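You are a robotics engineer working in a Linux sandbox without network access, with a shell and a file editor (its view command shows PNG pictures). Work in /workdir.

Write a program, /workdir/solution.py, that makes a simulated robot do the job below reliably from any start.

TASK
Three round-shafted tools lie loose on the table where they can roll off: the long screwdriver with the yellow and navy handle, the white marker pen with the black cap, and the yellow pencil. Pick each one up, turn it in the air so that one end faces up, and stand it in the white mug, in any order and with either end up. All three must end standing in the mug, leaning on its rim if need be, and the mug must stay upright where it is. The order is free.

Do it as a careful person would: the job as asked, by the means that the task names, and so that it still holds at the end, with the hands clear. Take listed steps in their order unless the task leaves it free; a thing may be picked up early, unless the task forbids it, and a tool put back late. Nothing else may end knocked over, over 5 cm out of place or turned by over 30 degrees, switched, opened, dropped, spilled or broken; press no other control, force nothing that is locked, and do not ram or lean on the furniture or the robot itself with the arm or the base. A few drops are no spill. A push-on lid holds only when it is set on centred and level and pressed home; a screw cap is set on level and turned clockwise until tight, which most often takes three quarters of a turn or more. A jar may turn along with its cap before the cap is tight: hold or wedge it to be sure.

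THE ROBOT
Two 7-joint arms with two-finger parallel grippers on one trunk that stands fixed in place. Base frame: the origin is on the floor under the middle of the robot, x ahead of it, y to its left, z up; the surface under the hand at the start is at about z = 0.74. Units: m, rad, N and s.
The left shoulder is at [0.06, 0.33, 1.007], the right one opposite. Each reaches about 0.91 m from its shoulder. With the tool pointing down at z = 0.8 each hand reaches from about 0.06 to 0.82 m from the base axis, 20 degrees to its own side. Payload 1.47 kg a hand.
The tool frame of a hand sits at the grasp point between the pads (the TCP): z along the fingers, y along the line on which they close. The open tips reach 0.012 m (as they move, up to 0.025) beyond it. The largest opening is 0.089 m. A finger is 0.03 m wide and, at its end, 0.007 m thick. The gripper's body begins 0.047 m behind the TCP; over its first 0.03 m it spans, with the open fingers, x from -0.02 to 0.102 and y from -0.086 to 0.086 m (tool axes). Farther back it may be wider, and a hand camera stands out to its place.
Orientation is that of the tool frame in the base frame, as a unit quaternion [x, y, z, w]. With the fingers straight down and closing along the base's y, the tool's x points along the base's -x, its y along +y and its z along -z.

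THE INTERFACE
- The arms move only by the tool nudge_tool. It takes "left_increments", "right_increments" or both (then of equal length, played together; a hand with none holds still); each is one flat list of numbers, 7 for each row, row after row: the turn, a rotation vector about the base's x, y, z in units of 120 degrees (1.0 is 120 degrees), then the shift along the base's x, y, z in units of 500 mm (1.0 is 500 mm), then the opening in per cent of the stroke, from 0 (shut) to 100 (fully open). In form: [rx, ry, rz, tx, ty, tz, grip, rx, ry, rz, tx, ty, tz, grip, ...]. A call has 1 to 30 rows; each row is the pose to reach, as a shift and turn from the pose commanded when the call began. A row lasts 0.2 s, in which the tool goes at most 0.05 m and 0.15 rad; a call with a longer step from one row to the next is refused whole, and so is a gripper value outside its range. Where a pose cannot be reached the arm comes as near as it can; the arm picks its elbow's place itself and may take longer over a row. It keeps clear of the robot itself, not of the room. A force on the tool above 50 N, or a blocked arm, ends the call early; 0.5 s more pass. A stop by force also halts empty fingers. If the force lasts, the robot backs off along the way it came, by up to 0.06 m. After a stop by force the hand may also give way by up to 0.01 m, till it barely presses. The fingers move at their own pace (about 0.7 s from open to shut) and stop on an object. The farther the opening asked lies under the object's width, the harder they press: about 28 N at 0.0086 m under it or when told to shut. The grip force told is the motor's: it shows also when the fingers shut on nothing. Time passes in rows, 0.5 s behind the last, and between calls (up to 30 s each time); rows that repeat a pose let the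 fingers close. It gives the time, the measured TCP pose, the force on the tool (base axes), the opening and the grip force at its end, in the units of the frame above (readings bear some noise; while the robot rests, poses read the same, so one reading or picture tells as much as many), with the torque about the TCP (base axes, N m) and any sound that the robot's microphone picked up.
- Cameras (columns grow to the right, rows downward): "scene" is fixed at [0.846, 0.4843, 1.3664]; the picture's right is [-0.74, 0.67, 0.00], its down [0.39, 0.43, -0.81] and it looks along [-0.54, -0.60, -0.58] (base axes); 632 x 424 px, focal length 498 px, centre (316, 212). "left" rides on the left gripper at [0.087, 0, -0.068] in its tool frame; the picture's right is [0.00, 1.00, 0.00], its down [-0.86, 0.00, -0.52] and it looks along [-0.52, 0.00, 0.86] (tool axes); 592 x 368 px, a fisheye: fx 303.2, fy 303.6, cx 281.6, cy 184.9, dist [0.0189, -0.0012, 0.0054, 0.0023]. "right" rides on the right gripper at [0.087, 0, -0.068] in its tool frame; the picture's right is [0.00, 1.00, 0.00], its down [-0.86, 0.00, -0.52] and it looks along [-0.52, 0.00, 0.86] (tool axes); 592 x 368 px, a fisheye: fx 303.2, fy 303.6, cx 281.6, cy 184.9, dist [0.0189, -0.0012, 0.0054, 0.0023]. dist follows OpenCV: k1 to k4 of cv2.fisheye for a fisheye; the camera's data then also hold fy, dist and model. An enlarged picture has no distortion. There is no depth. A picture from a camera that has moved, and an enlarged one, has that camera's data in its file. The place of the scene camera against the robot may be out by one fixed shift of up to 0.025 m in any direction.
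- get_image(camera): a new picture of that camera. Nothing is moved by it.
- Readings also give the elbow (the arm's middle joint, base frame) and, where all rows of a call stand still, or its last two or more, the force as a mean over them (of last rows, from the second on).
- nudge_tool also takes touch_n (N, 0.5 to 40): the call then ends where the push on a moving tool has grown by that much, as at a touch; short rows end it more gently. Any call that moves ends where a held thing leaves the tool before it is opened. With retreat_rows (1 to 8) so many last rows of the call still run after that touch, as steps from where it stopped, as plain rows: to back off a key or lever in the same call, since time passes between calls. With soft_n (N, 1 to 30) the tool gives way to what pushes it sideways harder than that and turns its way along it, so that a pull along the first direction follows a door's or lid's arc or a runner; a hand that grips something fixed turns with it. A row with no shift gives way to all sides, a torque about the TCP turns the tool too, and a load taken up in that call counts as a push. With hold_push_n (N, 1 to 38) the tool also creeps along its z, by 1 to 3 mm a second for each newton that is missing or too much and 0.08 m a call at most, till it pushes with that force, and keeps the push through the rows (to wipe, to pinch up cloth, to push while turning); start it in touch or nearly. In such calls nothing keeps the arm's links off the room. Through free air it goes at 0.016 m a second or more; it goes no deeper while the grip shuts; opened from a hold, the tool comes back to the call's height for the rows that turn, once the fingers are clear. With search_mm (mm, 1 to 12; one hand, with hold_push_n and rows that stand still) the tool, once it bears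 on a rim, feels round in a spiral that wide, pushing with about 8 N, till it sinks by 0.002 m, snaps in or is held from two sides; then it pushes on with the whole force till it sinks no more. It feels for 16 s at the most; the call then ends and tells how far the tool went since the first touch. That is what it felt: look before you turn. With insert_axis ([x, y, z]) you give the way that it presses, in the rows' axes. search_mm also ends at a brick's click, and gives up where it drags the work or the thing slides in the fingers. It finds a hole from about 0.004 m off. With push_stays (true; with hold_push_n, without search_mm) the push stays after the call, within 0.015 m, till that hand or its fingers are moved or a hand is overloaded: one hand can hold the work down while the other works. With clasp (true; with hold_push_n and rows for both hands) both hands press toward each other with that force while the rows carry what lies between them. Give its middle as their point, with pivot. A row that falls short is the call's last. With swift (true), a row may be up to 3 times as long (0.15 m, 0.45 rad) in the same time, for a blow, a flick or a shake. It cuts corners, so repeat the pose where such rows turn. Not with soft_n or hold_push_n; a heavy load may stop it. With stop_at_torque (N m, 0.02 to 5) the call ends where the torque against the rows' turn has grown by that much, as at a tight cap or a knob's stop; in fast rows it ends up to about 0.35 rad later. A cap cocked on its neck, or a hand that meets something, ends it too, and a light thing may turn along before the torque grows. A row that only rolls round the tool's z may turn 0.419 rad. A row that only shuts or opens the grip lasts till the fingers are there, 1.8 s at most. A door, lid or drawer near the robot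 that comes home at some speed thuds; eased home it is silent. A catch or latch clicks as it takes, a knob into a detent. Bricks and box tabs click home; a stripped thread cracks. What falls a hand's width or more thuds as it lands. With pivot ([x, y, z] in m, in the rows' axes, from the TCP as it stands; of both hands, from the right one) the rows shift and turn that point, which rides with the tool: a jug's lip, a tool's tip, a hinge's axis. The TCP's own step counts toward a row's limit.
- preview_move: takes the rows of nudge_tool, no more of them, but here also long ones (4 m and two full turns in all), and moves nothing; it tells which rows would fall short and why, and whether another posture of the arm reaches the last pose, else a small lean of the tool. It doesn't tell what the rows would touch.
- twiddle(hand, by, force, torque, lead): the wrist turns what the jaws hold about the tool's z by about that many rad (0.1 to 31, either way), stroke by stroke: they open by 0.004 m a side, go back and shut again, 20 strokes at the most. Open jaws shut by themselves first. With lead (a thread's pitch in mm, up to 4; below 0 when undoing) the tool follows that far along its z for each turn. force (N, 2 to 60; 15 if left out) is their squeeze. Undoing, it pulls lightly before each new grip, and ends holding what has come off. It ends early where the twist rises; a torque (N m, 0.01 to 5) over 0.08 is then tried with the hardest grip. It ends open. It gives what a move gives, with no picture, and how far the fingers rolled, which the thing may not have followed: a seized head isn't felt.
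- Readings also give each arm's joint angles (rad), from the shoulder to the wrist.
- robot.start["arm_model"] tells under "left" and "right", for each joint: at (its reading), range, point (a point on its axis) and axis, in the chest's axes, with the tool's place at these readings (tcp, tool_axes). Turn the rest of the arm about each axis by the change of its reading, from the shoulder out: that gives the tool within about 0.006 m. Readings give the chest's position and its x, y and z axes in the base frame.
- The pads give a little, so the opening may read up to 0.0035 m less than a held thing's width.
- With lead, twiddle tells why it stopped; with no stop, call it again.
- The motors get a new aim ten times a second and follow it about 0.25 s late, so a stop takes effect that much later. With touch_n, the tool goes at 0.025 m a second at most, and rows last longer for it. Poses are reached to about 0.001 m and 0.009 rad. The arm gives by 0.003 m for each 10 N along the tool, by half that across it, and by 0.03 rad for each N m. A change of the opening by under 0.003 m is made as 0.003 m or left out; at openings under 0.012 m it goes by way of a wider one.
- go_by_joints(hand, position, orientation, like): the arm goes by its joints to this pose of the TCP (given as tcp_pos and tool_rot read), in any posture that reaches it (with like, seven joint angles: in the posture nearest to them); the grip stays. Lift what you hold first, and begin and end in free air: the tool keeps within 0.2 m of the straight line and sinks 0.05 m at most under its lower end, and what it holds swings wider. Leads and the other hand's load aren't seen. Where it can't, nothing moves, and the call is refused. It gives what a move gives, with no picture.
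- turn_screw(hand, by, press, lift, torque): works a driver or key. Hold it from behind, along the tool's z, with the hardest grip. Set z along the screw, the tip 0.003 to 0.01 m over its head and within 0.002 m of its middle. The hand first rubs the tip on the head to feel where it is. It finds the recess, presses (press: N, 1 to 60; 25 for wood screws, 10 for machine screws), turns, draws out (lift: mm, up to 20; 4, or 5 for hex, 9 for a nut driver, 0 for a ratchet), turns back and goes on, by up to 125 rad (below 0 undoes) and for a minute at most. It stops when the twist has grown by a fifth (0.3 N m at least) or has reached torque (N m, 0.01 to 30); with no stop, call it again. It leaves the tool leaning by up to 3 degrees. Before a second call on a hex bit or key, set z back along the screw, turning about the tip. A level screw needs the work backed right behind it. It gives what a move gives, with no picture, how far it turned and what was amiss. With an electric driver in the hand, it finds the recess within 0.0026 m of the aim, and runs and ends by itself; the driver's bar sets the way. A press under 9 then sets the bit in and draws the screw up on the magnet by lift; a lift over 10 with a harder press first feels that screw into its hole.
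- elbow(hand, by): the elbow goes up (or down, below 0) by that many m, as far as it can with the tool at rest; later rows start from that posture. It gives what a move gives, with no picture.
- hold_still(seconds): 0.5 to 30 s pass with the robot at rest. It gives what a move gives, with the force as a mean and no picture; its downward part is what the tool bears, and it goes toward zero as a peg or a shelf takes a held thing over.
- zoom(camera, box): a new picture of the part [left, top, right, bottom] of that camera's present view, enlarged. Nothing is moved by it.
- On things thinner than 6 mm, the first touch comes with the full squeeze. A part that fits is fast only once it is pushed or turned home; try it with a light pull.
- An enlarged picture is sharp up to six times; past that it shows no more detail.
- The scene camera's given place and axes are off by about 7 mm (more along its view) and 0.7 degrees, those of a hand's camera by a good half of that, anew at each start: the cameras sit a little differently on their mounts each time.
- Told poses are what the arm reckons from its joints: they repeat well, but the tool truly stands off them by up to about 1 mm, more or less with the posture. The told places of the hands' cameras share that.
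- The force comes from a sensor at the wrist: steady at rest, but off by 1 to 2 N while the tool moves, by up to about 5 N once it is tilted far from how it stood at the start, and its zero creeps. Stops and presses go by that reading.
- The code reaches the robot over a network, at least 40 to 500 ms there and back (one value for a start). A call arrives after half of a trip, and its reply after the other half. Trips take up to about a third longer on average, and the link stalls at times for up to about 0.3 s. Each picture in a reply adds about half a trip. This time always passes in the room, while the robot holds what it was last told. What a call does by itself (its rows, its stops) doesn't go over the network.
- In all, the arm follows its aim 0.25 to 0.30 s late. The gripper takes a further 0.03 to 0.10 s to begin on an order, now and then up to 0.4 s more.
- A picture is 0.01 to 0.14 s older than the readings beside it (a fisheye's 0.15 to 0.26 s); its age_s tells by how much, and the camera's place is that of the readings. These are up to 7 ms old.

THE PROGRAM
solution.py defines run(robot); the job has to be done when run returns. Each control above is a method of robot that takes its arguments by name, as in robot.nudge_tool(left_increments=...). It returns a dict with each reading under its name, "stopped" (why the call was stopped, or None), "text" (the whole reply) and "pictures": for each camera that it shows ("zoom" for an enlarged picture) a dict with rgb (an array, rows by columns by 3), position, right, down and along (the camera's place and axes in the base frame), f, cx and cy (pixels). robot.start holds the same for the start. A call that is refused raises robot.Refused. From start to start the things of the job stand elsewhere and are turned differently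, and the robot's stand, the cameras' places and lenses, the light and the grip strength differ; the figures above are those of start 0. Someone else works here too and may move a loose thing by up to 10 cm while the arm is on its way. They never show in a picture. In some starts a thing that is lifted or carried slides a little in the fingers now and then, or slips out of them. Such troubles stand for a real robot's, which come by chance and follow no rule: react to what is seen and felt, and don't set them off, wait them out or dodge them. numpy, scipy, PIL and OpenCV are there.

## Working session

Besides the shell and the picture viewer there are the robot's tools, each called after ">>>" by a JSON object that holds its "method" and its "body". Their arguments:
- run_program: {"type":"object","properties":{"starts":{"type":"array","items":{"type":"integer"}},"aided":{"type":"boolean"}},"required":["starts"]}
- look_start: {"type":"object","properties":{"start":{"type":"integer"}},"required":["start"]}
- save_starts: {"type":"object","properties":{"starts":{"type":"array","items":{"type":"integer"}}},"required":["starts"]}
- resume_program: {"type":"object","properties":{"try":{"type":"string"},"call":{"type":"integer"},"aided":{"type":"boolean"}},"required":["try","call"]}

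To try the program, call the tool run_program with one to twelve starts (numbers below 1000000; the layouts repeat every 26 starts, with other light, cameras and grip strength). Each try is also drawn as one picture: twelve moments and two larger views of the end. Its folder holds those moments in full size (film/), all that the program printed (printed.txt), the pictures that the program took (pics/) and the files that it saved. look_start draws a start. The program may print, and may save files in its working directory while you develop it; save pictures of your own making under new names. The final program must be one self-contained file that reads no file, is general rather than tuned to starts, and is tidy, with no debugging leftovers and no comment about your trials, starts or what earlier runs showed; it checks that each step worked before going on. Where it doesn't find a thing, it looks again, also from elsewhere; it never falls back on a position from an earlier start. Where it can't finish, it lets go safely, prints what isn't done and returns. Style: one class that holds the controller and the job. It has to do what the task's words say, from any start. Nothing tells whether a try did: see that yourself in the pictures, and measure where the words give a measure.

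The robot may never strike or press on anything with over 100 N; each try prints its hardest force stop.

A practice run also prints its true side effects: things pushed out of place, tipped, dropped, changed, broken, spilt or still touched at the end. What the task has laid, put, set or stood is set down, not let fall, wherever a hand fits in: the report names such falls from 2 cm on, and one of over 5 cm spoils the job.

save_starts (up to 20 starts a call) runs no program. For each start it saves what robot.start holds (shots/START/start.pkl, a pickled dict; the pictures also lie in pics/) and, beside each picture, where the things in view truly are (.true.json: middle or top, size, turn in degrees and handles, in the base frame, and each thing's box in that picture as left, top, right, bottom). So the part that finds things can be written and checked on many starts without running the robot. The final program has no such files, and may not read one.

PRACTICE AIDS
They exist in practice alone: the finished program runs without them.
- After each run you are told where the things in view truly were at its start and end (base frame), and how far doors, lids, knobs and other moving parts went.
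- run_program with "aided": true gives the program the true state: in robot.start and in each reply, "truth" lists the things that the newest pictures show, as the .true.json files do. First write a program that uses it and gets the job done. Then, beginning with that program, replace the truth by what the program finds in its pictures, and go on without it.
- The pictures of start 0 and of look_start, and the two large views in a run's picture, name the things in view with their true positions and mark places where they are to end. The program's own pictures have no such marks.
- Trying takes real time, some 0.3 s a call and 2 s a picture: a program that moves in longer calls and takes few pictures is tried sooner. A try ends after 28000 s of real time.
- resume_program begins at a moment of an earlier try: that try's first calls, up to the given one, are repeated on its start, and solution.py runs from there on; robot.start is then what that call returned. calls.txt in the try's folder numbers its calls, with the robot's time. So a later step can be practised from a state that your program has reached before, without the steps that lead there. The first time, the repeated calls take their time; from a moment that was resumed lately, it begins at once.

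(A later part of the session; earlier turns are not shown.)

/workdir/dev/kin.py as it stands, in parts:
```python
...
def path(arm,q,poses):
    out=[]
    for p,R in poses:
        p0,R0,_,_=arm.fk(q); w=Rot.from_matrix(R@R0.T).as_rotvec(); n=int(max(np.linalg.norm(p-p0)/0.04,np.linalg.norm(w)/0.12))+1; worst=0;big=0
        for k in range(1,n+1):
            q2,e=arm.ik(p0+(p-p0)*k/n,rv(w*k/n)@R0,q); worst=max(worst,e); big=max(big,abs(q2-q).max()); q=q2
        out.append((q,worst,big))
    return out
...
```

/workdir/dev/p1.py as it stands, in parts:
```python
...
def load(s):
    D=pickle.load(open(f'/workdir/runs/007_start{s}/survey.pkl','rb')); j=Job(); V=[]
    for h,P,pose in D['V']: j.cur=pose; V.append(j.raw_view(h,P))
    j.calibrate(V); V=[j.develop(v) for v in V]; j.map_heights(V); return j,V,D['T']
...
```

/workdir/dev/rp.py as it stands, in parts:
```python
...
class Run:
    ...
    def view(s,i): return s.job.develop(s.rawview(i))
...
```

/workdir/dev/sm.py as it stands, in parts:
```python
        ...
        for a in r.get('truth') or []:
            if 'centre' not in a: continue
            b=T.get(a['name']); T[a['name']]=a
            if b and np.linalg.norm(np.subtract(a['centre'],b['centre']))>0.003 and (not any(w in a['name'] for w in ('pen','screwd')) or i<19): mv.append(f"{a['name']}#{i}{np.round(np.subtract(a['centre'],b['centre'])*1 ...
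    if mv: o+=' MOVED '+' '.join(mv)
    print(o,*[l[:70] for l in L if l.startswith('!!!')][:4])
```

>>> {"method": "run_program", "body": {"starts": [0,9,11,12,13,14,15,16], "aided": true}}

```text
start 0: the program ran to its end; ended at 339 s after 136 calls; force stops 0; side effects: none; picture: runs/013_start0/film.png
truly, at the start (base frame, m): marker pen middle [0.378, -0.114, 0.749], turned 179.0 degrees; mug middle [0.688, 0.12, 0.787], turned 0.0 degrees; pencil middle [0.558, -0.217, 0.744], turned 30.0 degrees; navy-striped screwdriver middle [0.473, 0.1, 0.755], turned -34.0 degrees; olive air stapler middle [0.391, 0.0, 0.762], turned -89.0 degrees; olive air stapler trigger middle [0.42, -0.02, 0.762], turned to -0.0 degrees (shut 0.0, open 14.0); olive air stapler hose coupler middle [0.265, 0.016, 0.762], turned -89.0 degrees; olive air stapler magazine slide middle [0.365, -0.06, 0.762], slid to 0.0 (shut 0.0, open 0.11); linen cover middle [0.472, 0.45, 0.779], its own corners [[0.241, 0.657, 0.751], [0.263, 0.22, 0.75], [0.697, 0.25, 0.742], [0.675, 0.672, 0.742]], 82% lying open
truly, at the end (base frame, m): marker pen middle [0.659, 0.137, 0.814], turned -25.0 degrees; mug middle [0.688, 0.12, 0.787], turned 0.0 degrees; pencil middle [0.663, 0.096, 0.822], turned 121.0 degrees; navy-striped screwdriver middle [0.681, 0.114, 0.879], turned 12.0 degrees; linen cover middle [0.472, 0.45, 0.779], its own corners [[0.241, 0.657, 0.751], [0.263, 0.22, 0.75], [0.697, 0.25, 0.742], [0.675, 0.672, 0.742]], 82% lying open; spare seat pad middle [0.472, 0.45, 0.747], turned -87.0 degrees; yellow air stapler middle [0.383, -0.769, 0.762], turned -82.0 degrees; yellow air stapler trigger middle [0.414, -0.786, 0.762], turned to -0.0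 degrees (shut 0.0, open 14.0)
truly, parts that move: olive air stapler trigger turns from 0 (shut) to 14 (open) degrees: -0 at the start, -0 to -0 on the way, -0 at the end; olive air stapler magazine slide slides from 0 (shut) to 110 (open) mm: 0 at the start, 0 to 0 on the way, 0 at the end; yellow air stapler trigger turns from 0 (shut) to 14 (open) degrees: -0 at the start, -0 to -0 on the way, -0 at the end

start 9: the program ran to its end; ended at 316 s after 120 calls; force stops 0; side effects: none; picture: runs/013_start9/film.png
truly, at the start (base frame, m): marker pen middle [0.46, -0.115, 0.749], turned 0.0 degrees; mug middle [0.798, 0.126, 0.787], turned 110.0 degrees; pencil middle [0.551, -0.223, 0.744], turned 124.0 degrees; navy-striped screwdriver middle [0.573, 0.1, 0.755], turned -34.0 degrees; olive air stapler hose coupler middle [0.365, 0.016, 0.762], turned -89.0 degrees; olive air stapler middle [0.491, 0.0, 0.762], turned -89.0 degrees; olive air stapler magazine slide middle [0.465, -0.06, 0.762], slid to 0.0 (shut 0.0, open 0.11); olive air stapler trigger middle [0.52, -0.02, 0.762], turned to -0.0 degrees (shut 0.0, open 14.0); linen tie middle [0.323, 0.333, 0.696], its own corners [[0.318, 0.347, 0.619], [0.321, 0.315, 0.62], [0.35, 0.319, 0.763], [0.349, 0.352, 0.762]], 28% lying open
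truly, at the end (base frame, m): marker pen middle [0.795, 0.128, 0.814], turned -13.0 degrees; mug middle [0.798, 0.126, 0.787], turned 110.0 degrees; pencil middle [0.773, 0.103, 0.83], turned -19.0 degrees; navy-striped screwdriver middle [0.816, 0.105, 0.879], turned 110.0 degrees; linen cover middle [0.572, 0.45, 0.779], its own corners [[0.341, 0.657, 0.751], [0.363, 0.22, 0.75], [0.797, 0.25, 0.742], [0.775, 0.672, 0.742]], 82% lying open; spare seat pad middle [0.572, 0.45, 0.747], turned -87.0 degrees; yellow air stapler middle [0.483, -0.769, 0.762], turned -82.0 degrees; yellow air stapler trigger middle [0.514, -0.786, 0.762], turned to -0.0 degrees (shut 0.0, open 14.0); backing strip middle [0.33, 0.415, 0.715], its own corners [[0.301, 0.601, 0.679], [0.346, 0.228, 0.67], [0.355, 0.229, 0.751], [0.335, 0.603, 0.751]], 44% lying open; yellow air stapler hose coupler middle [0.356, -0.768, 0.762], turned -82.0 degrees; yellow air stapler magazine slide middle [0.464, -0.832, 0.762], slid to 0.0 (shut 0.0, open 0.11); linen tie middle [0.323, 0.333, 0.696], its own corners [[0.318, 0.347, 0.619], [0.321, 0.315, 0.62], [0.35, 0.319, 0.763], [0.349, 0.352, 0.762]], 28% lying open
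truly, parts that move: olive air stapler magazine slide slides from 0 (shut) to 110 (open) mm: 0 at the start, 0 to 0 on the way, 0 at the end; olive air stapler trigger turns from 0 (shut) to 14 (open) degrees: -0 at the start, -0 to -0 on the way, -0 at the end; yellow air stapler trigger turns from 0 (shut) to 14 (open) degrees: -0 at the start, -0 to -0 on the way, -0 at the end; yellow air stapler magazine slide slides from 0 (shut) to 110 (open) mm: 0 at the start, 0 to 0 on the way, 0 at the end

start 11: the program ran to its end; ended at 376 s after 136 calls; force stops 0; side effects: none; picture: runs/013_start11/film.png
truly, at the start (base frame, m): marker pen middle [0.486, -0.114, 0.749], turned -4.0 degrees; mug middle [0.793, 0.131, 0.787], turned -36.0 degrees; pencil middle [0.683, -0.327, 0.744], turned 82.0 degrees; navy-striped screwdriver middle [0.523, 0.1, 0.755], turned -34.0 degrees; olive air stapler middle [0.441, 0.0, 0.762], turned -89.0 degrees; olive air stapler trigger middle [0.47, -0.02, 0.762], turned to -0.0 degrees (shut 0.0, open 14.0); olive air stapler hose coupler middle [0.315, 0.016, 0.762], turned -89.0 degrees; olive air stapler magazine slide middle [0.415, -0.06, 0.762], slid to 0.0 (shut 0.0, open 0.11); linen cover middle [0.522, 0.45, 0.779], its own corners [[0.291, 0.657, 0.751], [0.313, 0.22, 0.75], [0.747, 0.25, 0.742], [0.725, 0.672, 0.742]], 82% lying open; linen tie middle [0.273, 0.333, 0.696], its own corners [[0.268, 0.347, 0.619], [0.271, 0.315, 0.62], [0.3, 0.319, 0.763], [0.299, 0.352, 0.762]], 28% lying open
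truly, at the end (base frame, m): marker pen middle [0.769, 0.158, 0.814], turned -9.0 degrees; mug middle [0.793, 0.131, 0.787], turned -36.0 degrees; pencil middle [0.79, 0.117, 0.823], turned 163.0 degrees; navy-striped screwdriver middle [0.79, 0.136, 0.879], turned -7.0 degrees; linen cover middle [0.522, 0.45, 0.779], its own corners [[0.291, 0.657, 0.751], [0.313, 0.22, 0.75], [0.747, 0.25, 0.742], [0.725, 0.672, 0.742]], 82% lying open; spare seat pad middle [0.522, 0.45, 0.747], turned -87.0 degrees; yellow air stapler middle [0.433, -0.769, 0.762], turned -82.0 degrees; yellow air stapler trigger middle [0.464, -0.786, 0.762], turned to -0.0 degrees (shut 0.0, open 14.0); backing strip middle [0.28, 0.415, 0.715], its own corners [[0.251, 0.601, 0.679], [0.296, 0.228, 0.67], [0.305, 0.229, 0.751], [0.285, 0.603, 0.751]], 44% lying open; yellow air stapler hose coupler middle [0.306, -0.768, 0.762], turned -82.0 degrees; yellow air stapler magazine slide middle [0.414, -0.832, 0.762], slid to 0.0 (shut 0.0, open 0.11)
truly, parts that move: olive air stapler trigger turns from 0 (shut) to 14 (open) degrees: -0 at the start, -0 to -0 on the way, -0 at the end; olive air stapler magazine slide slides from 0 (shut) to 110 (open) mm: 0 at the start, 0 to 0 on the way, 0 at the end; yellow air stapler trigger turns from 0 (shut) to 14 (open) degrees: -0 at the start, -0 to -0 on the way, -0 at the end; yellow air stapler magazine slide slides from 0 (shut) to 110 (open) mm: 0 at the start, 0 to 0 on the way, 0 at the end

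start 12: the program ran to its end; ended at 348 s after 137 calls; force stops 0; side effects: none; picture: runs/013_start12/film.png
truly, at the start (base frame, m): marker pen middle [0.46, -0.115, 0.749], turned 0.0 degrees; mug middle [0.788, 0.12, 0.787], turned 0.0 degrees; pencil middle [0.734, -0.246, 0.744], turned -119.0 degrees; navy-striped screwdriver middle [0.573, 0.1, 0.755], turned -34.0 degrees; olive air stapler magazine slide middle [0.465, -0.06, 0.762], slid to 0.0 (shut 0.0, open 0.11); olive air stapler hose coupler middle [0.365, 0.016, 0.762], turned -89.0 degrees; olive air stapler trigger middle [0.52, -0.02, 0.762], turned to -0.0 degrees (shut 0.0, open 14.0); olive air stapler middle [0.491, 0.0, 0.762], turned -89.0 degrees
truly, at the end (base frame, m): marker pen middle [0.76, 0.137, 0.814], turned -12.0 degrees; mug middle [0.788, 0.12, 0.787], turned 0.0 degrees; pencil middle [0.771, 0.095, 0.821], turned 137.0 degrees; navy-striped screwdriver middle [0.783, 0.116, 0.879], turned 18.0 degrees; linen cover middle [0.572, 0.45, 0.779], its own corners [[0.341, 0.657, 0.751], [0.363, 0.22, 0.75], [0.797, 0.25, 0.742], [0.775, 0.672, 0.742]], 82% lying open; spare seat pad middle [0.572, 0.45, 0.747], turned -87.0 degrees; yellow air stapler middle [0.483, -0.769, 0.762], turned -82.0 degrees; yellow air stapler trigger middle [0.514, -0.786, 0.762], turned to -0.0 degrees (shut 0.0, open 14.0); backing strip middle [0.33, 0.415, 0.715], its own corners [[0.301, 0.602, 0.679], [0.346, 0.228, 0.67], [0.355, 0.229, 0.751], [0.335, 0.603, 0.751]], 44% lying open; yellow air stapler hose coupler middle [0.356, -0.768, 0.762], turned -82.0 degrees; yellow air stapler magazine slide middle [0.464, -0.832, 0.762], slid to 0.0 (shut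 0.0, open 0.11); linen tie middle [0.323, 0.333, 0.696], its own corners [[0.318, 0.347, 0.619], [0.321, 0.315, 0.62], [0.35, 0.319, 0.763], [0.349, 0.352, 0.762]], 28% lying open
truly, parts that move: olive air stapler magazine slide slides from 0 (shut) to 110 (open) mm: 0 at the start, 0 to 0 on the way, 0 at the end; olive air stapler trigger turns from 0 (shut) to 14 (open) degrees: -0 at the start, -0 to -0 on the way, -0 at the end; yellow air stapler trigger turns from 0 (shut) to 14 (open) degrees: -0 at the start, -0 to -0 on the way, -0 at the end; yellow air stapler magazine slide slides from 0 (shut) to 110 (open) mm: 0 at the start, 0 to 0 on the way, 0 at the end
A step failed: the pencil slipped out of the fingers.

start 13: the program ran to its end; ended at 389 s after 139 calls; force stops 0; side effects: none; picture: runs/013_start13/film.png
truly, at the start (base frame, m): marker pen middle [0.41, -0.165, 0.749], turned 0.0 degrees; mug middle [0.723, 0.072, 0.787], turned -165.0 degrees; pencil middle [0.788, -0.361, 0.744], turned -3.0 degrees; navy-striped screwdriver middle [0.523, 0.05, 0.755], turned -34.0 degrees; olive air stapler hose coupler middle [0.315, -0.034, 0.762], turned -89.0 degrees; olive air stapler magazine slide middle [0.415, -0.11, 0.762], slid to 0.0 (shut 0.0, open 0.11); olive air stapler middle [0.441, -0.05, 0.762], turned -89.0 degrees; olive air stapler trigger middle [0.47, -0.07, 0.762], turned to -0.0 degrees (shut 0.0, open 14.0); linen tie middle [0.273, 0.283, 0.696], its own corners [[0.268, 0.297, 0.619], [0.271, 0.265, 0.62], [0.3, 0.269, 0.763], [0.299, 0.302, 0.762]], 28% lying open; linen cover middle [0.522, 0.4, 0.779], its own corners [[0.291, 0.607, 0.751], [0.313, 0.17, 0.75], [0.747, 0.2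, 0.742], [0.725, 0.622, 0.742]], 82% lying open; backing strip middle [0.28, 0.365, 0.715], its own corners [[0.251, 0.551, 0.679], [0.296, 0.178, 0.67], [0.305, 0.179, 0.751], [0.285, 0.553, 0.751]], 44% lying open
truly, at the end (base frame, m): marker pen middle [0.733, 0.095, 0.814], turned -17.0 degrees; mug middle [0.723, 0.072, 0.787], turned -165.0 degrees; pencil middle [0.715, 0.057, 0.833], turned 32.0 degrees; navy-striped screwdriver middle [0.753, 0.072, 0.879], turned -135.0 degrees; linen cover middle [0.522, 0.4, 0.779], its own corners [[0.291, 0.607, 0.751], [0.313, 0.17, 0.75], [0.747, 0.2, 0.742], [0.725, 0.622, 0.742]], 82% lying open; spare seat pad middle [0.522, 0.4, 0.747], turned -87.0 degrees; yellow air stapler middle [0.433, -0.819, 0.762], turned -82.0 degrees; yellow air stapler trigger middle [0.464, -0.836, 0.762], turned to -0.0 degrees (shut 0.0, open 14.0); backing strip middle [0.28, 0.365, 0.715], its own corners [[0.251, 0.551, 0.679], [0.296, 0.178, 0.67], [0.305, 0.179, 0.751], [0.285, 0.553, 0.751]], 44% lying open
truly, parts that move: olive air stapler magazine slide slides from 0 (shut) to 110 (open) mm: 0 at the start, 0 to 0 on the way, 0 at the end; olive air stapler trigger turns from 0 (shut) to 14 (open) degrees: -0 at the start, -0 to -0 on the way, -0 at the end; yellow air stapler trigger turns from 0 (shut) to 14 (open) degrees: -0 at the start, -0 to -0 on the way, -0 at the end
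A step failed: the pencil slipped out of the fingers.

start 14: the program ran to its end; ended at 278 s after 108 calls; force stops 0; side effects: none; picture: runs/013_start14/film.png
truly, at the start (base frame, m): marker pen middle [0.41, -0.115, 0.749], turned 0.0 degrees; mug middle [0.737, 0.134, 0.787], turned 175.0 degrees; pencil middle [0.588, -0.106, 0.744], turned 2.0 degrees; navy-striped screwdriver middle [0.523, 0.1, 0.755], turned -34.0 degrees; olive air stapler magazine slide middle [0.415, -0.06, 0.762], slid to 0.0 (shut 0.0, open 0.11); olive air stapler hose coupler middle [0.315, 0.016, 0.762], turned -89.0 degrees; olive air stapler trigger middle [0.47, -0.02, 0.762], turned to -0.0 degrees (shut 0.0, open 14.0); olive air stapler middle [0.441, 0.0, 0.762], turned -89.0 degrees
truly, at the end (base frame, m): marker pen middle [0.747, 0.149, 0.814], turned -24.0 degrees; mug middle [0.737, 0.134, 0.787], turned 175.0 degrees; pencil middle [0.756, 0.108, 0.821], turned 136.0 degrees; navy-striped screwdriver middle [0.767, 0.129, 0.879], turned 175.0 degrees; linen cover middle [0.522, 0.45, 0.779], its own corners [[0.291, 0.657, 0.751], [0.313, 0.22, 0.75], [0.747, 0.25, 0.742], [0.725, 0.672, 0.742]], 82% lying open; spare seat pad middle [0.522, 0.45, 0.747], turned -87.0 degrees; yellow air stapler middle [0.433, -0.769, 0.762], turned -82.0 degrees; yellow air stapler trigger middle [0.464, -0.786, 0.762], turned to -0.0 degrees (shut 0.0, open 14.0); backing strip middle [0.28, 0.415, 0.715], its own corners [[0.251, 0.601, 0.679], [0.296, 0.228, 0.67], [0.305, 0.229, 0.751], [0.285, 0.603, 0.751]], 44% lying open; yellow air stapler hose coupler middle [0.306, -0.768, 0.762], turned -82.0 degrees; yellow air stapler magazine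 slide middle [0.414, -0.832, 0.762], slid to 0.0 (shut 0.0, open 0.11)
truly, parts that move: olive air stapler magazine slide slides from 0 (shut) to 110 (open) mm: 0 at the start, 0 to 0 on the way, 0 at the end; olive air stapler trigger turns from 0 (shut) to 14 (open) degrees: -0 at the start, -0 to -0 on the way, -0 at the end; yellow air stapler trigger turns from 0 (shut) to 14 (open) degrees: -0 at the start, -0 to -0 on the way, -0 at the end; yellow air stapler magazine slide slides from 0 (shut) to 110 (open) mm: 0 at the start, 0 to 0 on the way, 0 at the end

start 15: the program ran to its end; ended at 341 s after 122 calls; force stops 0; side effects: none; picture: runs/013_start15/film.png
truly, at the start (base frame, m): marker pen middle [0.41, -0.115, 0.749], turned 0.0 degrees; mug middle [0.778, 0.123, 0.787], turned -146.0 degrees; pencil middle [0.627, -0.194, 0.744], turned -88.0 degrees; navy-striped screwdriver middle [0.523, 0.1, 0.755], turned -34.0 degrees; olive air stapler hose coupler middle [0.315, 0.016, 0.762], turned -89.0 degrees; olive air stapler middle [0.441, 0.0, 0.762], turned -89.0 degrees; olive air stapler magazine slide middle [0.415, -0.06, 0.762], slid to 0.0 (shut 0.0, open 0.11); olive air stapler trigger middle [0.47, -0.02, 0.762], turned to -0.0 degrees (shut 0.0, open 14.0)
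truly, at the end (base frame, m): marker pen middle [0.784, 0.15, 0.814], turned -13.0 degrees; mug middle [0.778, 0.123, 0.787], turned -146.0 degrees; pencil middle [0.799, 0.107, 0.822], turned 151.0 degrees; navy-striped screwdriver middle [0.805, 0.128, 0.879], turned -104.0 degrees; linen cover middle [0.522, 0.45, 0.779], its own corners [[0.291, 0.657, 0.751], [0.313, 0.22, 0.75], [0.747, 0.25, 0.742], [0.725, 0.672, 0.742]], 82% lying open; spare seat pad middle [0.522, 0.45, 0.747], turned -87.0 degrees; yellow air stapler middle [0.433, -0.769, 0.762], turned -82.0 degrees; yellow air stapler trigger middle [0.464, -0.786, 0.762], turned to -0.0 degrees (shut 0.0, open 14.0); backing strip middle [0.28, 0.415, 0.715], its own corners [[0.251, 0.602, 0.679], [0.296, 0.228, 0.67], [0.305, 0.229, 0.751], [0.285, 0.603, 0.751]], 44% lying open; yellow air stapler hose coupler middle [0.306, -0.768, 0.762], turned -82.0 degrees; yellow air stapler magazine slide middle [0.414, -0.832, 0.762], slid to 0.0 (shut 0.0, open 0.11)
truly, parts that move: olive air stapler magazine slide slides from 0 (shut) to 110 (open) mm: 0 at the start, 0 to 0 on the way, 0 at the end; olive air stapler trigger turns from 0 (shut) to 14 (open) degrees: -0 at the start, -0 to -0 on the way, -0 at the end; yellow air stapler trigger turns from 0 (shut) to 14 (open) degrees: -0 at the start, -0 to -0 on the way, -0 at the end; yellow air stapler magazine slide slides from 0 (shut) to 110 (open) mm: 0 at the start, 0 to 0 on the way, 0 at the end

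start 16: the program ran to its end; ended at 340 s after 124 calls; force stops 0; side effects: none; picture: runs/013_start16/film.png
truly, at the start (base frame, m): marker pen middle [0.41, -0.115, 0.749], turned 0.0 degrees; mug middle [0.821, 0.119, 0.787], turned -113.0 degrees; pencil middle [0.635, -0.19, 0.744], turned -58.0 degrees; navy-striped screwdriver middle [0.523, 0.1, 0.755], turned -34.0 degrees; olive air stapler magazine slide middle [0.415, -0.06, 0.762], slid to 0.0 (shut 0.0, open 0.11); olive air stapler hose coupler middle [0.315, 0.016, 0.762], turned -89.0 degrees; olive air stapler middle [0.441, 0.0, 0.762], turned -89.0 degrees; olive air stapler trigger middle [0.47, -0.02, 0.762], turned to -0.0 degrees (shut 0.0, open 14.0)
truly, at the end (base frame, m): marker pen middle [0.817, 0.153, 0.814], turned -11.0 degrees; mug middle [0.821, 0.119, 0.787], turned -113.0 degrees; pencil middle [0.822, 0.113, 0.82], turned 115.0 degrees; navy-striped screwdriver middle [0.841, 0.131, 0.879], turned -75.0 degrees; linen cover middle [0.522, 0.45, 0.779], its own corners [[0.291, 0.657, 0.751], [0.313, 0.22, 0.75], [0.747, 0.25, 0.742], [0.725, 0.672, 0.742]], 82% lying open; spare seat pad middle [0.522, 0.45, 0.747], turned -87.0 degrees; yellow air stapler middle [0.433, -0.769, 0.762], turned -82.0 degrees; yellow air stapler trigger middle [0.464, -0.786, 0.762], turned to -0.0 degrees (shut 0.0, open 14.0); backing strip middle [0.28, 0.415, 0.715], its own corners [[0.251, 0.601, 0.679], [0.296, 0.228, 0.67], [0.305, 0.229, 0.751], [0.285, 0.603, 0.751]], 44% lying open; yellow air stapler hose coupler middle [0.306, -0.768, 0.762], turned -82.0 degrees; yellow air stapler magazine slide middle [0.414, -0.832, 0.762], slid to 0.0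 (shut 0.0, open 0.11)
truly, parts that move: olive air stapler magazine slide slides from 0 (shut) to 110 (open) mm: 0 at the start, 0 to 0 on the way, 0 at the end; olive air stapler trigger turns from 0 (shut) to 14 (open) degrees: -0 at the start, -0 to -0 on the way, -0 at the end; yellow air stapler trigger turns from 0 (shut) to 14 (open) degrees: -0 at the start, -0 to -0 on the way, -0 at the end; yellow air stapler magazine slide slides from 0 (shut) to 110 (open) mm: 0 at the start, 0 to 0 on the way, 0 at the end
```

```bash
cd /workdir; sed -i "s/if 'centre' not in a: continue/if 'centre' not in a or 'seat' in a['name']: continue/; s/' '.join(mv)/' '.join(mv[:4])/" dev/sm.py
python3 dev/sm.py '013*' | cut -c1-260
```

```text
013_0 l:J3 1.2 J5 0.6 J4 1.1 J6 -1.54 J7 1.8 r:J3 1.4 J5 1.1 J4 1.7 J6 -1.22 J7 1.8 short=0 gbj=0 picks=SSMMpP ins=-0.1/6 path=-0.7 slide=m-1/+0.15
013_9 l:J3 0.9 J5 0.5 J4 0.8 J6 -1.28 J7 1.4 r:J3 1.2 J5 1.9 J4 1.4 J6 -1.26 J7 2.3 short=0 gbj=0 picks=SSMPP ins=-0.0/6 path=-0.6 slide=s+5/+0.03,m+2/+0.07
013_11 l:J3 1.2 J5 0.5 J4 1.1 J6 -1.34 J7 1.3 r:J3 1.0 J5 1.6 J4 1.5 J6 -1.26 J7 2.4 short=0 gbj=0 picks=SSMMpP ins=-0.0/6 path=-0.6
013_12 l:J3 1.4 J5 0.8 J4 0.9 J6 -1.34 J7 1.8 r:J3 1.3 J5 1.9 J4 1.1 J6 -1.26 J7 2.3 short=0 gbj=0 picks=SSMpPP ins=-0.0/6 path=-1.0 !!! follow the pencil slipped out of the fingers score 0.9310026084879
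013_13 l:J3 0.8 J5 0.6 J4 0.9 J6 -1.41 J7 1.9 r:J3 1.3 J5 1.3 J4 0.8 J6 -1.07 J7 0.8 short=0 gbj=0 picks=SSMpPP ins=-0.0/6 path=-0.7 slide=s-3/+0.08 !!! follow the pencil slipped out of the fingers score 0.9363810186083
013_14 l:J3 1.1 J5 0.7 J4 1.2 J6 -1.42 J7 2.5 r:J3 1.3 J5 1.9 J4 1.6 J6 -0.96 J7 2.4 short=0 gbj=0 picks=SSMP ins=-0.0/6 path=-0.8 slide=s-0/+0.10,m+0/+0.07
013_15 l:J3 0.9 J5 0.6 J4 1.1 J6 -1.34 J7 1.5 r:J3 1.4 J5 1.3 J4 1.4 J6 -1.23 J7 1.1 short=0 gbj=0 picks=SSMpP ins=-0.0/6 path=-0.5
013_16 l:J3 1.3 J5 0.7 J4 1.1 J6 -1.19 J7 1.5 r:J3 1.3 J5 1.5 J4 1.4 J6 -0.93 J7 1.4 short=0 gbj=0 picks=SSMpP ins=-0.0/6 path=-0.3
```

```bash
cd /workdir; cat > dev/gr.py <<'EOF'
"""pencil (or other) picks: geometry at closing vs truth, and slip"""
import pickle,sys,glob,os,re,numpy as np
from scipy.spatial.transform import Rotation as Ro
nm=sys.argv[1]
for d in sorted((d for g in sys.argv[2:] for d in glob.glob('/workdir/runs/'+g))):
    if not os.path.exists(d+'/rec.pkl'): continue
    R=pickle.load(open(d+'/rec.pkl','rb')); cur=None; T={}
    for i,(n,k,r) in enumerate(R):
        T0=dict(T); T.update({a['name']:a for a in r.get('truth') or []})
        if n!='nudge_tool': continue
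        h='left' if 'left_increments' in k else 'right'; rows=np.reshape(k[h+'_increments'],(-1,7))
        if rows[0,6]==0 and R[i-1][2].get(h+'_gripper_width',0)>r[h+'_gripper_width']+0.008 and len(rows)==3:
            w=r[h+'_gripper_width']; p=np.array(r[h+'_tcp_pos'])
            t=[a for a in T.values() if nm in a['name']][0]
            if np.linalg.norm(np.array(t['centre'])-p)>0.08: continue
            M=Ro.from_quat(r[h+'_tool_rot']).as_matrix(); tip=min((p+M@[x,0,0.025])[2] for x in(-.015,.015))
            t0=[a for a in T0.values() if nm in a['name']][0]; off=(np.array(t0['centre'])-p)@M
            nx=R[i+1][2]; s=''
            for j in range(i+1,min(i+30,len(R))):
                if R[j][2].get('stopped') and 'left the' in R[j][2]['stopped']: s=f"SLIP +{j-i} z={R[j][2][h+'_tcp_pos'][2]:.3f} "+R[j][2]['stopped'][:18]; break
                if R[j][2].get(h+'_gripper_width',0)>w+0.005: break
            print(os.path.basename(d).replace('start',''),h[0],f"lean {M[2,0]:+.2f} tip {(tip-0.74)*1000:+.1f} side {off[1]*1000:+.1f} w {w*1000:.1f}>{nx[h+'_gripper_width']*1000:.1f} F {r[h+'_grip_force']} Fz {r[h+'_wrist_force'][2]}",s)
EOF
python3 dev/gr.py pencil '009*' '010*' '013*'
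```

```text
009_1 l lean -0.06 tip -0.1 side -1.1 w 7.8>0.0 F 28.6 Fz 0.6 SLIP +1 z=0.847 stopped in row 9 (
009_1 l lean -0.06 tip -0.5 side -0.1 w 7.8>7.8 F 28.1 Fz 0.3 
009_18 r lean -0.00 tip +1.7 side +2.3 w 7.5>7.5 F 28.3 Fz 0.4 
009_18 l lean -0.07 tip -0.9 side -0.8 w 7.5>0.0 F 27.7 Fz 3.4 SLIP +1 z=0.824 stopped in row 7 (
009_18 l lean -0.06 tip -0.8 side +0.6 w 7.5>7.5 F 28.0 Fz 3.0 
009_6 r lean +0.08 tip +1.2 side -0.4 w 6.6>6.6 F 27.4 Fz 0.2 
009_6 l lean -0.06 tip +0.1 side -0.6 w 7.4>7.4 F 27.7 Fz -0.1 
010_10 r lean +0.00 tip +0.3 side -2.5 w 7.6>7.6 F 22.8 Fz -0.2 
010_10 l lean -0.06 tip +0.1 side -1.5 w 7.6>0.0 F 22.9 Fz 0.3 SLIP +1 z=0.815 stopped in row 5 (
010_10 l lean -0.06 tip -0.1 side -1.2 w 7.6>7.6 F 22.7 Fz 0.3 
010_2 r lean +0.07 tip +0.5 side -0.7 w 7.0>7.0 F 28.0 Fz 1.0 
010_2 l lean -0.06 tip -0.2 side -0.2 w 7.7>7.7 F 28.1 Fz 0.1 
010_3 r lean +0.00 tip +1.7 side -0.1 w 7.7>7.7 F 27.7 Fz 0.0 
010_3 l lean -0.06 tip +1.0 side +2.5 w 7.7>7.7 F 27.9 Fz 0.4 
010_4 r lean +0.00 tip -0.0 side -0.5 w 7.5>7.5 F 21.8 Fz 0.2 
010_4 l lean -0.06 tip +0.3 side -0.8 w 7.5>7.5 F 21.9 Fz 0.6 
010_5 r lean +0.00 tip -0.1 side -1.3 w 7.6>7.6 F 27.7 Fz 0.6 
010_5 l lean -0.06 tip +0.1 side -0.7 w 7.6>7.6 F 27.6 Fz -0.2 
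010_7 l lean -0.06 tip -0.5 side +2.5 w 7.7>7.7 F 28.6 Fz 0.4 
010_8 l lean -0.06 tip +0.2 side -1.1 w 7.6>7.6 F 28.1 Fz 0.4 
013_0 r lean +0.00 tip +0.2 side +1.7 w 7.6>7.6 F 27.9 Fz 0.5 
013_0 l lean -0.06 tip -0.5 side -0.1 w 7.6>7.6 F 27.9 Fz 0.4 
013_11 r lean +0.00 tip -1.0 side +0.2 w 7.2>7.2 F 26.0 Fz 3.0 
013_11 l lean -0.05 tip +0.1 side +0.2 w 7.6>7.6 F 25.9 Fz 3.4 
013_12 r lean +0.00 tip +0.1 side -0.5 w 7.6>7.1 F 28.0 Fz 0.1 
013_12 l lean -0.06 tip +0.8 side -0.2 w 7.6>2.3 F 27.8 Fz 0.0 
013_12 l lean -0.06 tip +0.8 side +0.6 w 7.6>7.6 F 28.6 Fz 0.3 
013_13 r lean +0.08 tip +1.0 side -1.1 w 6.8>6.5 F 27.7 Fz 0.2 
013_13 l lean -0.06 tip +0.0 side -1.0 w 7.6>0.0 F 28.3 Fz -0.1 SLIP +1 z=0.843 stopped in row 8 (
013_13 l lean -0.05 tip +0.1 side -1.2 w 7.6>7.6 F 27.8 Fz 0.0 
013_14 l lean -0.06 tip +0.3 side -0.3 w 7.6>7.6 F 25.9 Fz 0.3 
013_15 r lean +0.00 tip +0.3 side -0.7 w 7.6>7.6 F 28.6 Fz -0.1 
013_15 l lean -0.06 tip +0.3 side -0.6 w 7.6>7.6 F 28.3 Fz 0.4 
013_16 r lean -0.00 tip +0.3 side +0.5 w 7.6>7.6 F 28.4 Fz 0.4 
013_16 l lean -0.06 tip +0.7 side +1.1 w 7.6>7.6 F 27.8 Fz 0.3 
013_9 l lean +0.16 tip +0.3 side +0.4 w 6.6>6.6 F 27.4 Fz 0.4 
013_9 l lean -0.06 tip +0.1 side +0.9 w 7.4>7.4 F 28.1 Fz 0.2 
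```

>>> {"method": "run_program", "body": {"starts": [43,45,46,47,48,49,50,51]}}

```text
start 43: the program ran to its end; ended at 308 s after 120 calls; force stops 0; side effects: none; picture: runs/014_start43/film.png
truly, at the start (base frame, m): marker pen middle [0.41, -0.065, 0.749], turned 0.0 degrees; mug middle [0.762, 0.158, 0.787], turned 21.0 degrees; pencil middle [0.62, -0.111, 0.744], turned 155.0 degrees; navy-striped screwdriver middle [0.523, 0.15, 0.755], turned -34.0 degrees; olive air stapler hose coupler middle [0.315, 0.066, 0.762], turned -89.0 degrees; olive air stapler magazine slide middle [0.415, -0.01, 0.762], slid to 0.0 (shut 0.0, open 0.11); olive air stapler middle [0.441, 0.05, 0.762], turned -89.0 degrees; olive air stapler trigger middle [0.47, 0.03, 0.762], turned to -0.0 degrees (shut 0.0, open 14.0)
truly, at the end (base frame, m): marker pen middle [0.737, 0.169, 0.814], turned -10.0 degrees; mug middle [0.763, 0.158, 0.787], turned 21.0 degrees; pencil middle [0.724, 0.14, 0.821], turned -19.0 degrees; navy-striped screwdriver middle [0.761, 0.148, 0.879], turned 33.0 degrees; linen cover middle [0.522, 0.5, 0.779], its own corners [[0.291, 0.707, 0.751], [0.313, 0.27, 0.75], [0.747, 0.3, 0.742], [0.725, 0.722, 0.742]], 82% lying open; spare seat pad middle [0.522, 0.5, 0.747], turned -87.0 degrees; yellow air stapler middle [0.433, -0.719, 0.762], turned -82.0 degrees; yellow air stapler trigger middle [0.464, -0.736, 0.762], turned to -0.0 degrees (shut 0.0, open 14.0); yellow air stapler magazine slide middle [0.414, -0.782, 0.762], slid to 0.0 (shut 0.0, open 0.11); yellow air stapler hose coupler middle [0.306, -0.718, 0.762], turned -82.0 degrees; backing strip middle [0.28, 0.465, 0.715], its own corners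 [[0.251, 0.651, 0.679], [0.296, 0.278, 0.67], [0.305, 0.279, 0.751], [0.285, 0.653, 0.751]], 44% lying open
truly, parts that move: olive air stapler magazine slide slides from 0 (shut) to 110 (open) mm: 0 at the start, 0 to 0 on the way, 0 at the end; olive air stapler trigger turns from 0 (shut) to 14 (open) degrees: -0 at the start, -0 to -0 on the way, -0 at the end; yellow air stapler trigger turns from 0 (shut) to 14 (open) degrees: -0 at the start, -0 to -0 on the way, -0 at the end; yellow air stapler magazine slide slides from 0 (shut) to 110 (open) mm: 0 at the start, 0 to 0 on the way, 0 at the end

start 45: the program ran to its end; ended at 312 s after 123 calls; force stops 0; side effects: none; picture: runs/014_start45/film.png
truly, at the start (base frame, m): marker pen middle [0.41, -0.115, 0.749], turned 0.0 degrees; mug middle [0.79, 0.12, 0.787], turned 2.0 degrees; pencil middle [0.558, -0.256, 0.744], turned -175.0 degrees; navy-striped screwdriver middle [0.523, 0.1, 0.755], turned -34.0 degrees; olive air stapler magazine slide middle [0.415, -0.06, 0.762], slid to 0.0 (shut 0.0, open 0.11); olive air stapler hose coupler middle [0.315, 0.016, 0.762], turned -89.0 degrees; olive air stapler trigger middle [0.47, -0.02, 0.762], turned to -0.0 degrees (shut 0.0, open 14.0); olive air stapler middle [0.441, 0.0, 0.762], turned -89.0 degrees
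truly, at the end (base frame, m): marker pen middle [0.761, 0.136, 0.814], turned -14.0 degrees; mug middle [0.79, 0.12, 0.787], turned 2.0 degrees; pencil middle [0.773, 0.092, 0.823], turned 143.0 degrees; navy-striped screwdriver middle [0.783, 0.113, 0.879], turned -8.0 degrees; linen cover middle [0.522, 0.45, 0.779], its own corners [[0.291, 0.657, 0.751], [0.313, 0.22, 0.75], [0.747, 0.25, 0.742], [0.725, 0.672, 0.742]], 82% lying open; spare seat pad middle [0.522, 0.45, 0.747], turned -87.0 degrees; yellow air stapler middle [0.433, -0.769, 0.762], turned -82.0 degrees; yellow air stapler trigger middle [0.464, -0.786, 0.762], turned to -0.0 degrees (shut 0.0, open 14.0); backing strip middle [0.28, 0.415, 0.715], its own corners [[0.251, 0.602, 0.679], [0.296, 0.228, 0.67], [0.305, 0.229, 0.751], [0.285, 0.603, 0.751]], 44% lying open; yellow air stapler hose coupler middle [0.306, -0.768, 0.762], turned -82.0 degrees; yellow air stapler magazine slide middle [0.414, -0.832, 0.762], slid to 0.0 (shut 0.0, open 0.11)
truly, parts that move: olive air stapler magazine slide slides from 0 (shut) to 110 (open) mm: 0 at the start, 0 to 0 on the way, 0 at the end; olive air stapler trigger turns from 0 (shut) to 14 (open) degrees: -0 at the start, -0 to -0 on the way, -0 at the end; yellow air stapler trigger turns from 0 (shut) to 14 (open) degrees: -0 at the start, -0 to -0 on the way, -0 at the end; yellow air stapler magazine slide slides from 0 (shut) to 110 (open) mm: 0 at the start, 0 to 0 on the way, 0 at the end

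start 46: the program ran to its end; ended at 314 s after 124 calls; force stops 0; side effects: none; picture: runs/014_start46/film.png
truly, at the start (base frame, m): marker pen middle [0.36, -0.115, 0.749], turned 0.0 degrees; mug middle [0.688, 0.12, 0.787], turned 0.0 degrees; pencil middle [0.62, -0.281, 0.744], turned 117.0 degrees; navy-striped screwdriver middle [0.473, 0.1, 0.755], turned -34.0 degrees; olive air stapler middle [0.391, 0.0, 0.762], turned -89.0 degrees; olive air stapler trigger middle [0.42, -0.02, 0.762], turned to -0.0 degrees (shut 0.0, open 14.0); olive air stapler hose coupler middle [0.265, 0.016, 0.762], turned -89.0 degrees; olive air stapler magazine slide middle [0.365, -0.06, 0.762], slid to 0.0 (shut 0.0, open 0.11); linen cover middle [0.472, 0.45, 0.779], its own corners [[0.241, 0.657, 0.751], [0.263, 0.22, 0.75], [0.697, 0.25, 0.742], [0.675, 0.672, 0.742]], 82% lying open
truly, at the end (base frame, m): marker pen middle [0.662, 0.138, 0.814], turned -14.0 degrees; mug middle [0.688, 0.12, 0.787], turned 0.0 degrees; pencil middle [0.669, 0.095, 0.821], turned 130.0 degrees; navy-striped screwdriver middle [0.683, 0.116, 0.879], turned 23.0 degrees; linen cover middle [0.472, 0.45, 0.779], its own corners [[0.241, 0.657, 0.751], [0.263, 0.22, 0.75], [0.697, 0.25, 0.742], [0.675, 0.672, 0.742]], 82% lying open; spare seat pad middle [0.472, 0.45, 0.747], turned -87.0 degrees; yellow air stapler middle [0.383, -0.769, 0.762], turned -82.0 degrees; yellow air stapler trigger middle [0.414, -0.786, 0.762], turned to -0.0 degrees (shut 0.0, open 14.0)
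truly, parts that move: olive air stapler trigger turns from 0 (shut) to 14 (open) degrees: -0 at the start, -0 to -0 on the way, -0 at the end; olive air stapler magazine slide slides from 0 (shut) to 110 (open) mm: 0 at the start, 0 to 0 on the way, 0 at the end; yellow air stapler trigger turns from 0 (shut) to 14 (open) degrees: -0 at the start, -0 to -0 on the way, -0 at the end

start 47: the program ran to its end; ended at 337 s after 121 calls; force stops 0; side effects: none; picture: runs/014_start47/film.png
truly, at the start (base frame, m): marker pen middle [0.41, -0.065, 0.749], turned 0.0 degrees; mug middle [0.842, 0.191, 0.787], turned 72.0 degrees; pencil middle [0.649, -0.225, 0.744], turned 166.0 degrees; navy-striped screwdriver middle [0.523, 0.15, 0.755], turned -34.0 degrees; olive air stapler magazine slide middle [0.415, -0.01, 0.762], slid to 0.0 (shut 0.0, open 0.11); olive air stapler trigger middle [0.47, 0.03, 0.762], turned to -0.0 degrees (shut 0.0, open 14.0); olive air stapler middle [0.441, 0.05, 0.762], turned -89.0 degrees; olive air stapler hose coupler middle [0.315, 0.066, 0.762], turned -89.0 degrees
truly, at the end (base frame, m): marker pen middle [0.826, 0.189, 0.814], turned -11.0 degrees; mug middle [0.842, 0.191, 0.787], turned 72.0 degrees; pencil middle [0.837, 0.149, 0.821], turned 135.0 degrees; navy-striped screwdriver middle [0.849, 0.17, 0.879], turned 65.0 degrees; linen cover middle [0.522, 0.5, 0.779], its own corners [[0.291, 0.707, 0.751], [0.313, 0.27, 0.75], [0.747, 0.3, 0.742], [0.725, 0.722, 0.742]], 82% lying open; spare seat pad middle [0.522, 0.5, 0.747], turned -87.0 degrees; yellow air stapler middle [0.433, -0.719, 0.762], turned -82.0 degrees; yellow air stapler trigger middle [0.464, -0.736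, 0.762], turned to -0.0 degrees (shut 0.0, open 14.0); yellow air stapler magazine slide middle [0.414, -0.782, 0.762], slid to 0.0 (shut 0.0, open 0.11); yellow air stapler hose coupler middle [0.306, -0.718, 0.762], turned -82.0 degrees; backing strip middle [0.28, 0.465, 0.715], its own corners [[0.251, 0.651, 0.679], [0.296, 0.278, 0.67], [0.305, 0.279, 0.751], [0.285, 0.653, 0.751]], 44% lying open
truly, parts that move: olive air stapler magazine slide slides from 0 (shut) to 110 (open) mm: 0 at the start, 0 to 0 on the way, 0 at the end; olive air stapler trigger turns from 0 (shut) to 14 (open) degrees: -0 at the start, -0 to -0 on the way, -0 at the end; yellow air stapler trigger turns from 0 (shut) to 14 (open) degrees: -0 at the start, -0 to -0 on the way, -0 at the end; yellow air stapler magazine slide slides from 0 (shut) to 110 (open) mm: 0 at the start, 0 to 0 on the way, 0 at the end

start 48: the program ran to its end; ended at 319 s after 125 calls; force stops 0; side effects: none; picture: runs/014_start48/film.png
truly, at the start (base frame, m): marker pen middle [0.41, -0.065, 0.749], turned 0.0 degrees; mug middle [0.738, 0.179, 0.787], turned -26.0 degrees; pencil middle [0.631, -0.302, 0.744], turned 107.0 degrees; navy-striped screwdriver middle [0.523, 0.15, 0.755], turned -34.0 degrees; olive air stapler magazine slide middle [0.415, -0.01, 0.762], slid to 0.0 (shut 0.0, open 0.11); olive air stapler hose coupler middle [0.315, 0.066, 0.762], turned -89.0 degrees; olive air stapler trigger middle [0.47, 0.03, 0.762], turned to -0.0 degrees (shut 0.0, open 14.0); olive air stapler middle [0.441, 0.05, 0.762], turned -89.0 degrees
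truly, at the end (base frame, m): marker pen middle [0.712, 0.205, 0.815], turned 20.0 degrees; mug middle [0.738, 0.179, 0.787], turned -26.0 degrees; pencil middle [0.702, 0.199, 0.82], turned -71.0 degrees; navy-striped screwdriver middle [0.734, 0.183, 0.879], turned -4.0 degrees; linen cover middle [0.522, 0.5, 0.779], its own corners [[0.291, 0.707, 0.751], [0.313, 0.27, 0.75], [0.747, 0.3, 0.742], [0.725, 0.722, 0.742]], 82% lying open; spare seat pad middle [0.522, 0.5, 0.747], turned -87.0 degrees; yellow air stapler middle [0.433, -0.719, 0.762], turned -82.0 degrees; yellow air stapler trigger middle [0.464, -0.736, 0.762], turned to -0.0 degrees (shut 0.0, open 14.0); yellow air stapler magazine slide middle [0.414, -0.782, 0.762], slid to 0.0 (shut 0.0, open 0.11); yellow air stapler hose coupler middle [0.306, -0.718, 0.762], turned -82.0 degrees; backing strip middle [0.28, 0.465, 0.715], its own corners [[0.251, 0.652, 0.679], [0.296, 0.278, 0.67], [0.305, 0.279, 0.751], [0.285, 0.653, 0.751]], 44% lying open
truly, parts that move: olive air stapler magazine slide slides from 0 (shut) to 110 (open) mm: 0 at the start, 0 to 0 on the way, 0 at the end; olive air stapler trigger turns from 0 (shut) to 14 (open) degrees: -0 at the start, -0 to -0 on the way, -0 at the end; yellow air stapler trigger turns from 0 (shut) to 14 (open) degrees: -0 at the start, -0 to -0 on the way, -0 at the end; yellow air stapler magazine slide slides from 0 (shut) to 110 (open) mm: 0 at the start, 0 to 0 on the way, 0 at the end

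start 49: the program ran to its end; ended at 397 s after 135 calls; force stops 0; side effects: none; picture: runs/014_start49/film.png
truly, at the start (base frame, m): marker pen middle [0.46, -0.115, 0.749], turned 0.0 degrees; mug middle [0.813, 0.113, 0.787], turned -104.0 degrees; pencil middle [0.684, -0.355, 0.744], turned -23.0 degrees; navy-striped screwdriver middle [0.573, 0.1, 0.755], turned -34.0 degrees; olive air stapler hose coupler middle [0.365, 0.016, 0.762], turned -89.0 degrees; olive air stapler middle [0.491, 0.0, 0.762], turned -89.0 degrees; olive air stapler trigger middle [0.52, -0.02, 0.762], turned to -0.0 degrees (shut 0.0, open 14.0); olive air stapler magazine slide middle [0.465, -0.06, 0.762], slid to 0.0 (shut 0.0, open 0.11); linen tie middle [0.323, 0.333, 0.696], its own corners [[0.318, 0.347, 0.619], [0.321, 0.315, 0.62], [0.35, 0.319, 0.763], [0.349, 0.352, 0.762]], 28% lying open; linen cover middle [0.572, 0.45, 0.779], its own corners [[0.341, 0.657, 0.751], [0.363, 0.22, 0.75], [0.797, 0.25, 0.742], [0.775, 0.672, 0.742]], 82% lying open
truly, at the end (base frame, m): marker pen middle [0.809, 0.143, 0.815], turned 19.0 degrees; mug middle [0.813, 0.113, 0.787], turned -104.0 degrees; pencil middle [0.796, 0.143, 0.821], turned -72.0 degrees; navy-striped screwdriver middle [0.828, 0.123, 0.879], turned -73.0 degrees; linen cover middle [0.555, 0.454, 0.779], its own corners [[0.336, 0.672, 0.749], [0.336, 0.235, 0.749], [0.771, 0.243, 0.742], [0.769, 0.666, 0.742]], 82% lying open; seat foam middle [0.556, 0.454, 0.772]; spare seat pad middle [0.556, 0.454, 0.747], turned -90.0 degrees; yellow air stapler middle [0.483, -0.769, 0.762], turned -82.0 degrees; yellow air stapler trigger middle [0.514, -0.786, 0.762],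 turned to -0.0 degrees (shut 0.0, open 14.0); backing strip middle [0.313, 0.431, 0.715], its own corners [[0.292, 0.619, 0.679], [0.319, 0.244, 0.67], [0.328, 0.244, 0.751], [0.327, 0.619, 0.751]], 42% lying open; yellow air stapler hose coupler middle [0.356, -0.768, 0.762], turned -82.0 degrees; yellow air stapler magazine slide middle [0.464, -0.832, 0.762], slid to 0.0 (shut 0.0, open 0.11)
truly, parts that move: olive air stapler trigger turns from 0 (shut) to 14 (open) degrees: -0 at the start, -0 to -0 on the way, -0 at the end; olive air stapler magazine slide slides from 0 (shut) to 110 (open) mm: 0 at the start, 0 to 0 on the way, 0 at the end; yellow air stapler trigger turns from 0 (shut) to 14 (open) degrees: -0 at the start, -0 to -0 on the way, -0 at the end; yellow air stapler magazine slide slides from 0 (shut) to 110 (open) mm: 0 at the start, 0 to 0 on the way, 0 at the end
A step failed: the marker pen slipped out of the fingers.

start 50: the program ran to its end; ended at 323 s after 122 calls; force stops 0; side effects: none; picture: runs/014_start50/film.png
truly, at the start (base frame, m): marker pen middle [0.36, -0.115, 0.749], turned 0.0 degrees; mug middle [0.79, 0.151, 0.787], turned -69.0 degrees; pencil middle [0.543, -0.213, 0.744], turned 115.0 degrees; navy-striped screwdriver middle [0.473, 0.1, 0.755], turned -34.0 degrees; olive air stapler magazine slide middle [0.365, -0.06, 0.762], slid to 0.0 (shut 0.0, open 0.11); olive air stapler trigger middle [0.42, -0.02, 0.762], turned to -0.0 degrees (shut 0.0, open 14.0); olive air stapler middle [0.391, 0.0, 0.762], turned -89.0 degrees; olive air stapler hose coupler middle [0.265, 0.016, 0.762], turned -89.0 degrees
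truly, at the end (base frame, m): marker pen middle [0.777, 0.185, 0.814], turned -14.0 degrees; mug middle [0.79, 0.151, 0.787], turned -69.0 degrees; pencil middle [0.764, 0.143, 0.833], turned 60.0 degrees; navy-striped screwdriver middle [0.797, 0.165, 0.879], turned -40.0 degrees; linen cover middle [0.472, 0.45, 0.779], its own corners [[0.241, 0.657, 0.751], [0.263, 0.22, 0.75], [0.697, 0.25, 0.742], [0.675, 0.672, 0.742]], 82% lying open; spare seat pad middle [0.472, 0.45, 0.747], turned -87.0 degrees; yellow air stapler middle [0.383, -0.769, 0.762], turned -82.0 degrees; yellow air stapler trigger middle [0.414, -0.786, 0.762], turned to -0.0 degrees (shut 0.0, open 14.0)
truly, parts that move: olive air stapler magazine slide slides from 0 (shut) to 110 (open) mm: 0 at the start, 0 to 0 on the way, 0 at the end; olive air stapler trigger turns from 0 (shut) to 14 (open) degrees: -0 at the start, -0 to -0 on the way, -0 at the end; yellow air stapler trigger turns from 0 (shut) to 14 (open) degrees: -0 at the start, -0 to -0 on the way, -0 at the end

start 51: the program ran to its end; ended at 305 s after 121 calls; force stops 0; side effects: none; picture: runs/014_start51/film.png
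truly, at the start (base frame, m): marker pen middle [0.41, -0.115, 0.749], turned 0.0 degrees; mug middle [0.762, 0.102, 0.787], turned 4.0 degrees; pencil middle [0.62, -0.353, 0.744], turned -104.0 degrees; navy-striped screwdriver middle [0.523, 0.1, 0.755], turned -34.0 degrees; olive air stapler hose coupler middle [0.315, 0.016, 0.762], turned -89.0 degrees; olive air stapler middle [0.441, 0.0, 0.762], turned -89.0 degrees; olive air stapler magazine slide middle [0.415, -0.06, 0.762], slid to 0.0 (shut 0.0, open 0.11); olive air stapler trigger middle [0.47, -0.02, 0.762], turned to -0.0 degrees (shut 0.0, open 14.0); linen tie middle [0.273, 0.333, 0.696], its own corners [[0.268, 0.347, 0.619], [0.271, 0.315, 0.62], [0.3, 0.319, 0.763], [0.299, 0.352, 0.762]], 28% lying open
truly, at the end (base frame, m): marker pen middle [0.736, 0.12, 0.814], turned -14.0 degrees; mug middle [0.762, 0.102, 0.787], turned 4.0 degrees; pencil middle [0.74, 0.078, 0.821], turned 123.0 degrees; navy-striped screwdriver middle [0.758, 0.096, 0.879], turned 16.0 degrees; linen cover middle [0.522, 0.45, 0.779], its own corners [[0.291, 0.657, 0.751], [0.313, 0.22, 0.75], [0.747, 0.25, 0.742], [0.725, 0.672, 0.742]], 82% lying open; spare seat pad middle [0.522, 0.45, 0.747], turned -87.0 degrees; yellow air stapler middle [0.433, -0.769, 0.762], turned -82.0 degrees; yellow air stapler trigger middle [0.464, -0.786, 0.762], turned to -0.0 degrees (shut 0.0, open 14.0); backing strip middle [0.28, 0.415, 0.715], its own corners [[0.251, 0.601, 0.679], [0.296, 0.228, 0.67], [0.305, 0.229, 0.751], [0.285, 0.603, 0.751]], 44% lying open; yellow air stapler hose coupler middle [0.306, -0.768, 0.762], turned -82.0 degrees; yellow air stapler magazine slide middle [0.414, -0.832, 0.762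], slid to 0.0 (shut 0.0, open 0.11)
truly, parts that move: olive air stapler magazine slide slides from 0 (shut) to 110 (open) mm: 0 at the start, 0 to 0 on the way, 0 at the end; olive air stapler trigger turns from 0 (shut) to 14 (open) degrees: -0 at the start, -0 to -0 on the way, -0 at the end; yellow air stapler trigger turns from 0 (shut) to 14 (open) degrees: -0 at the start, -0 to -0 on the way, -0 at the end; yellow air stapler magazine slide slides from 0 (shut) to 110 (open) mm: 0 at the start, 0 to 0 on the way, 0 at the end
```

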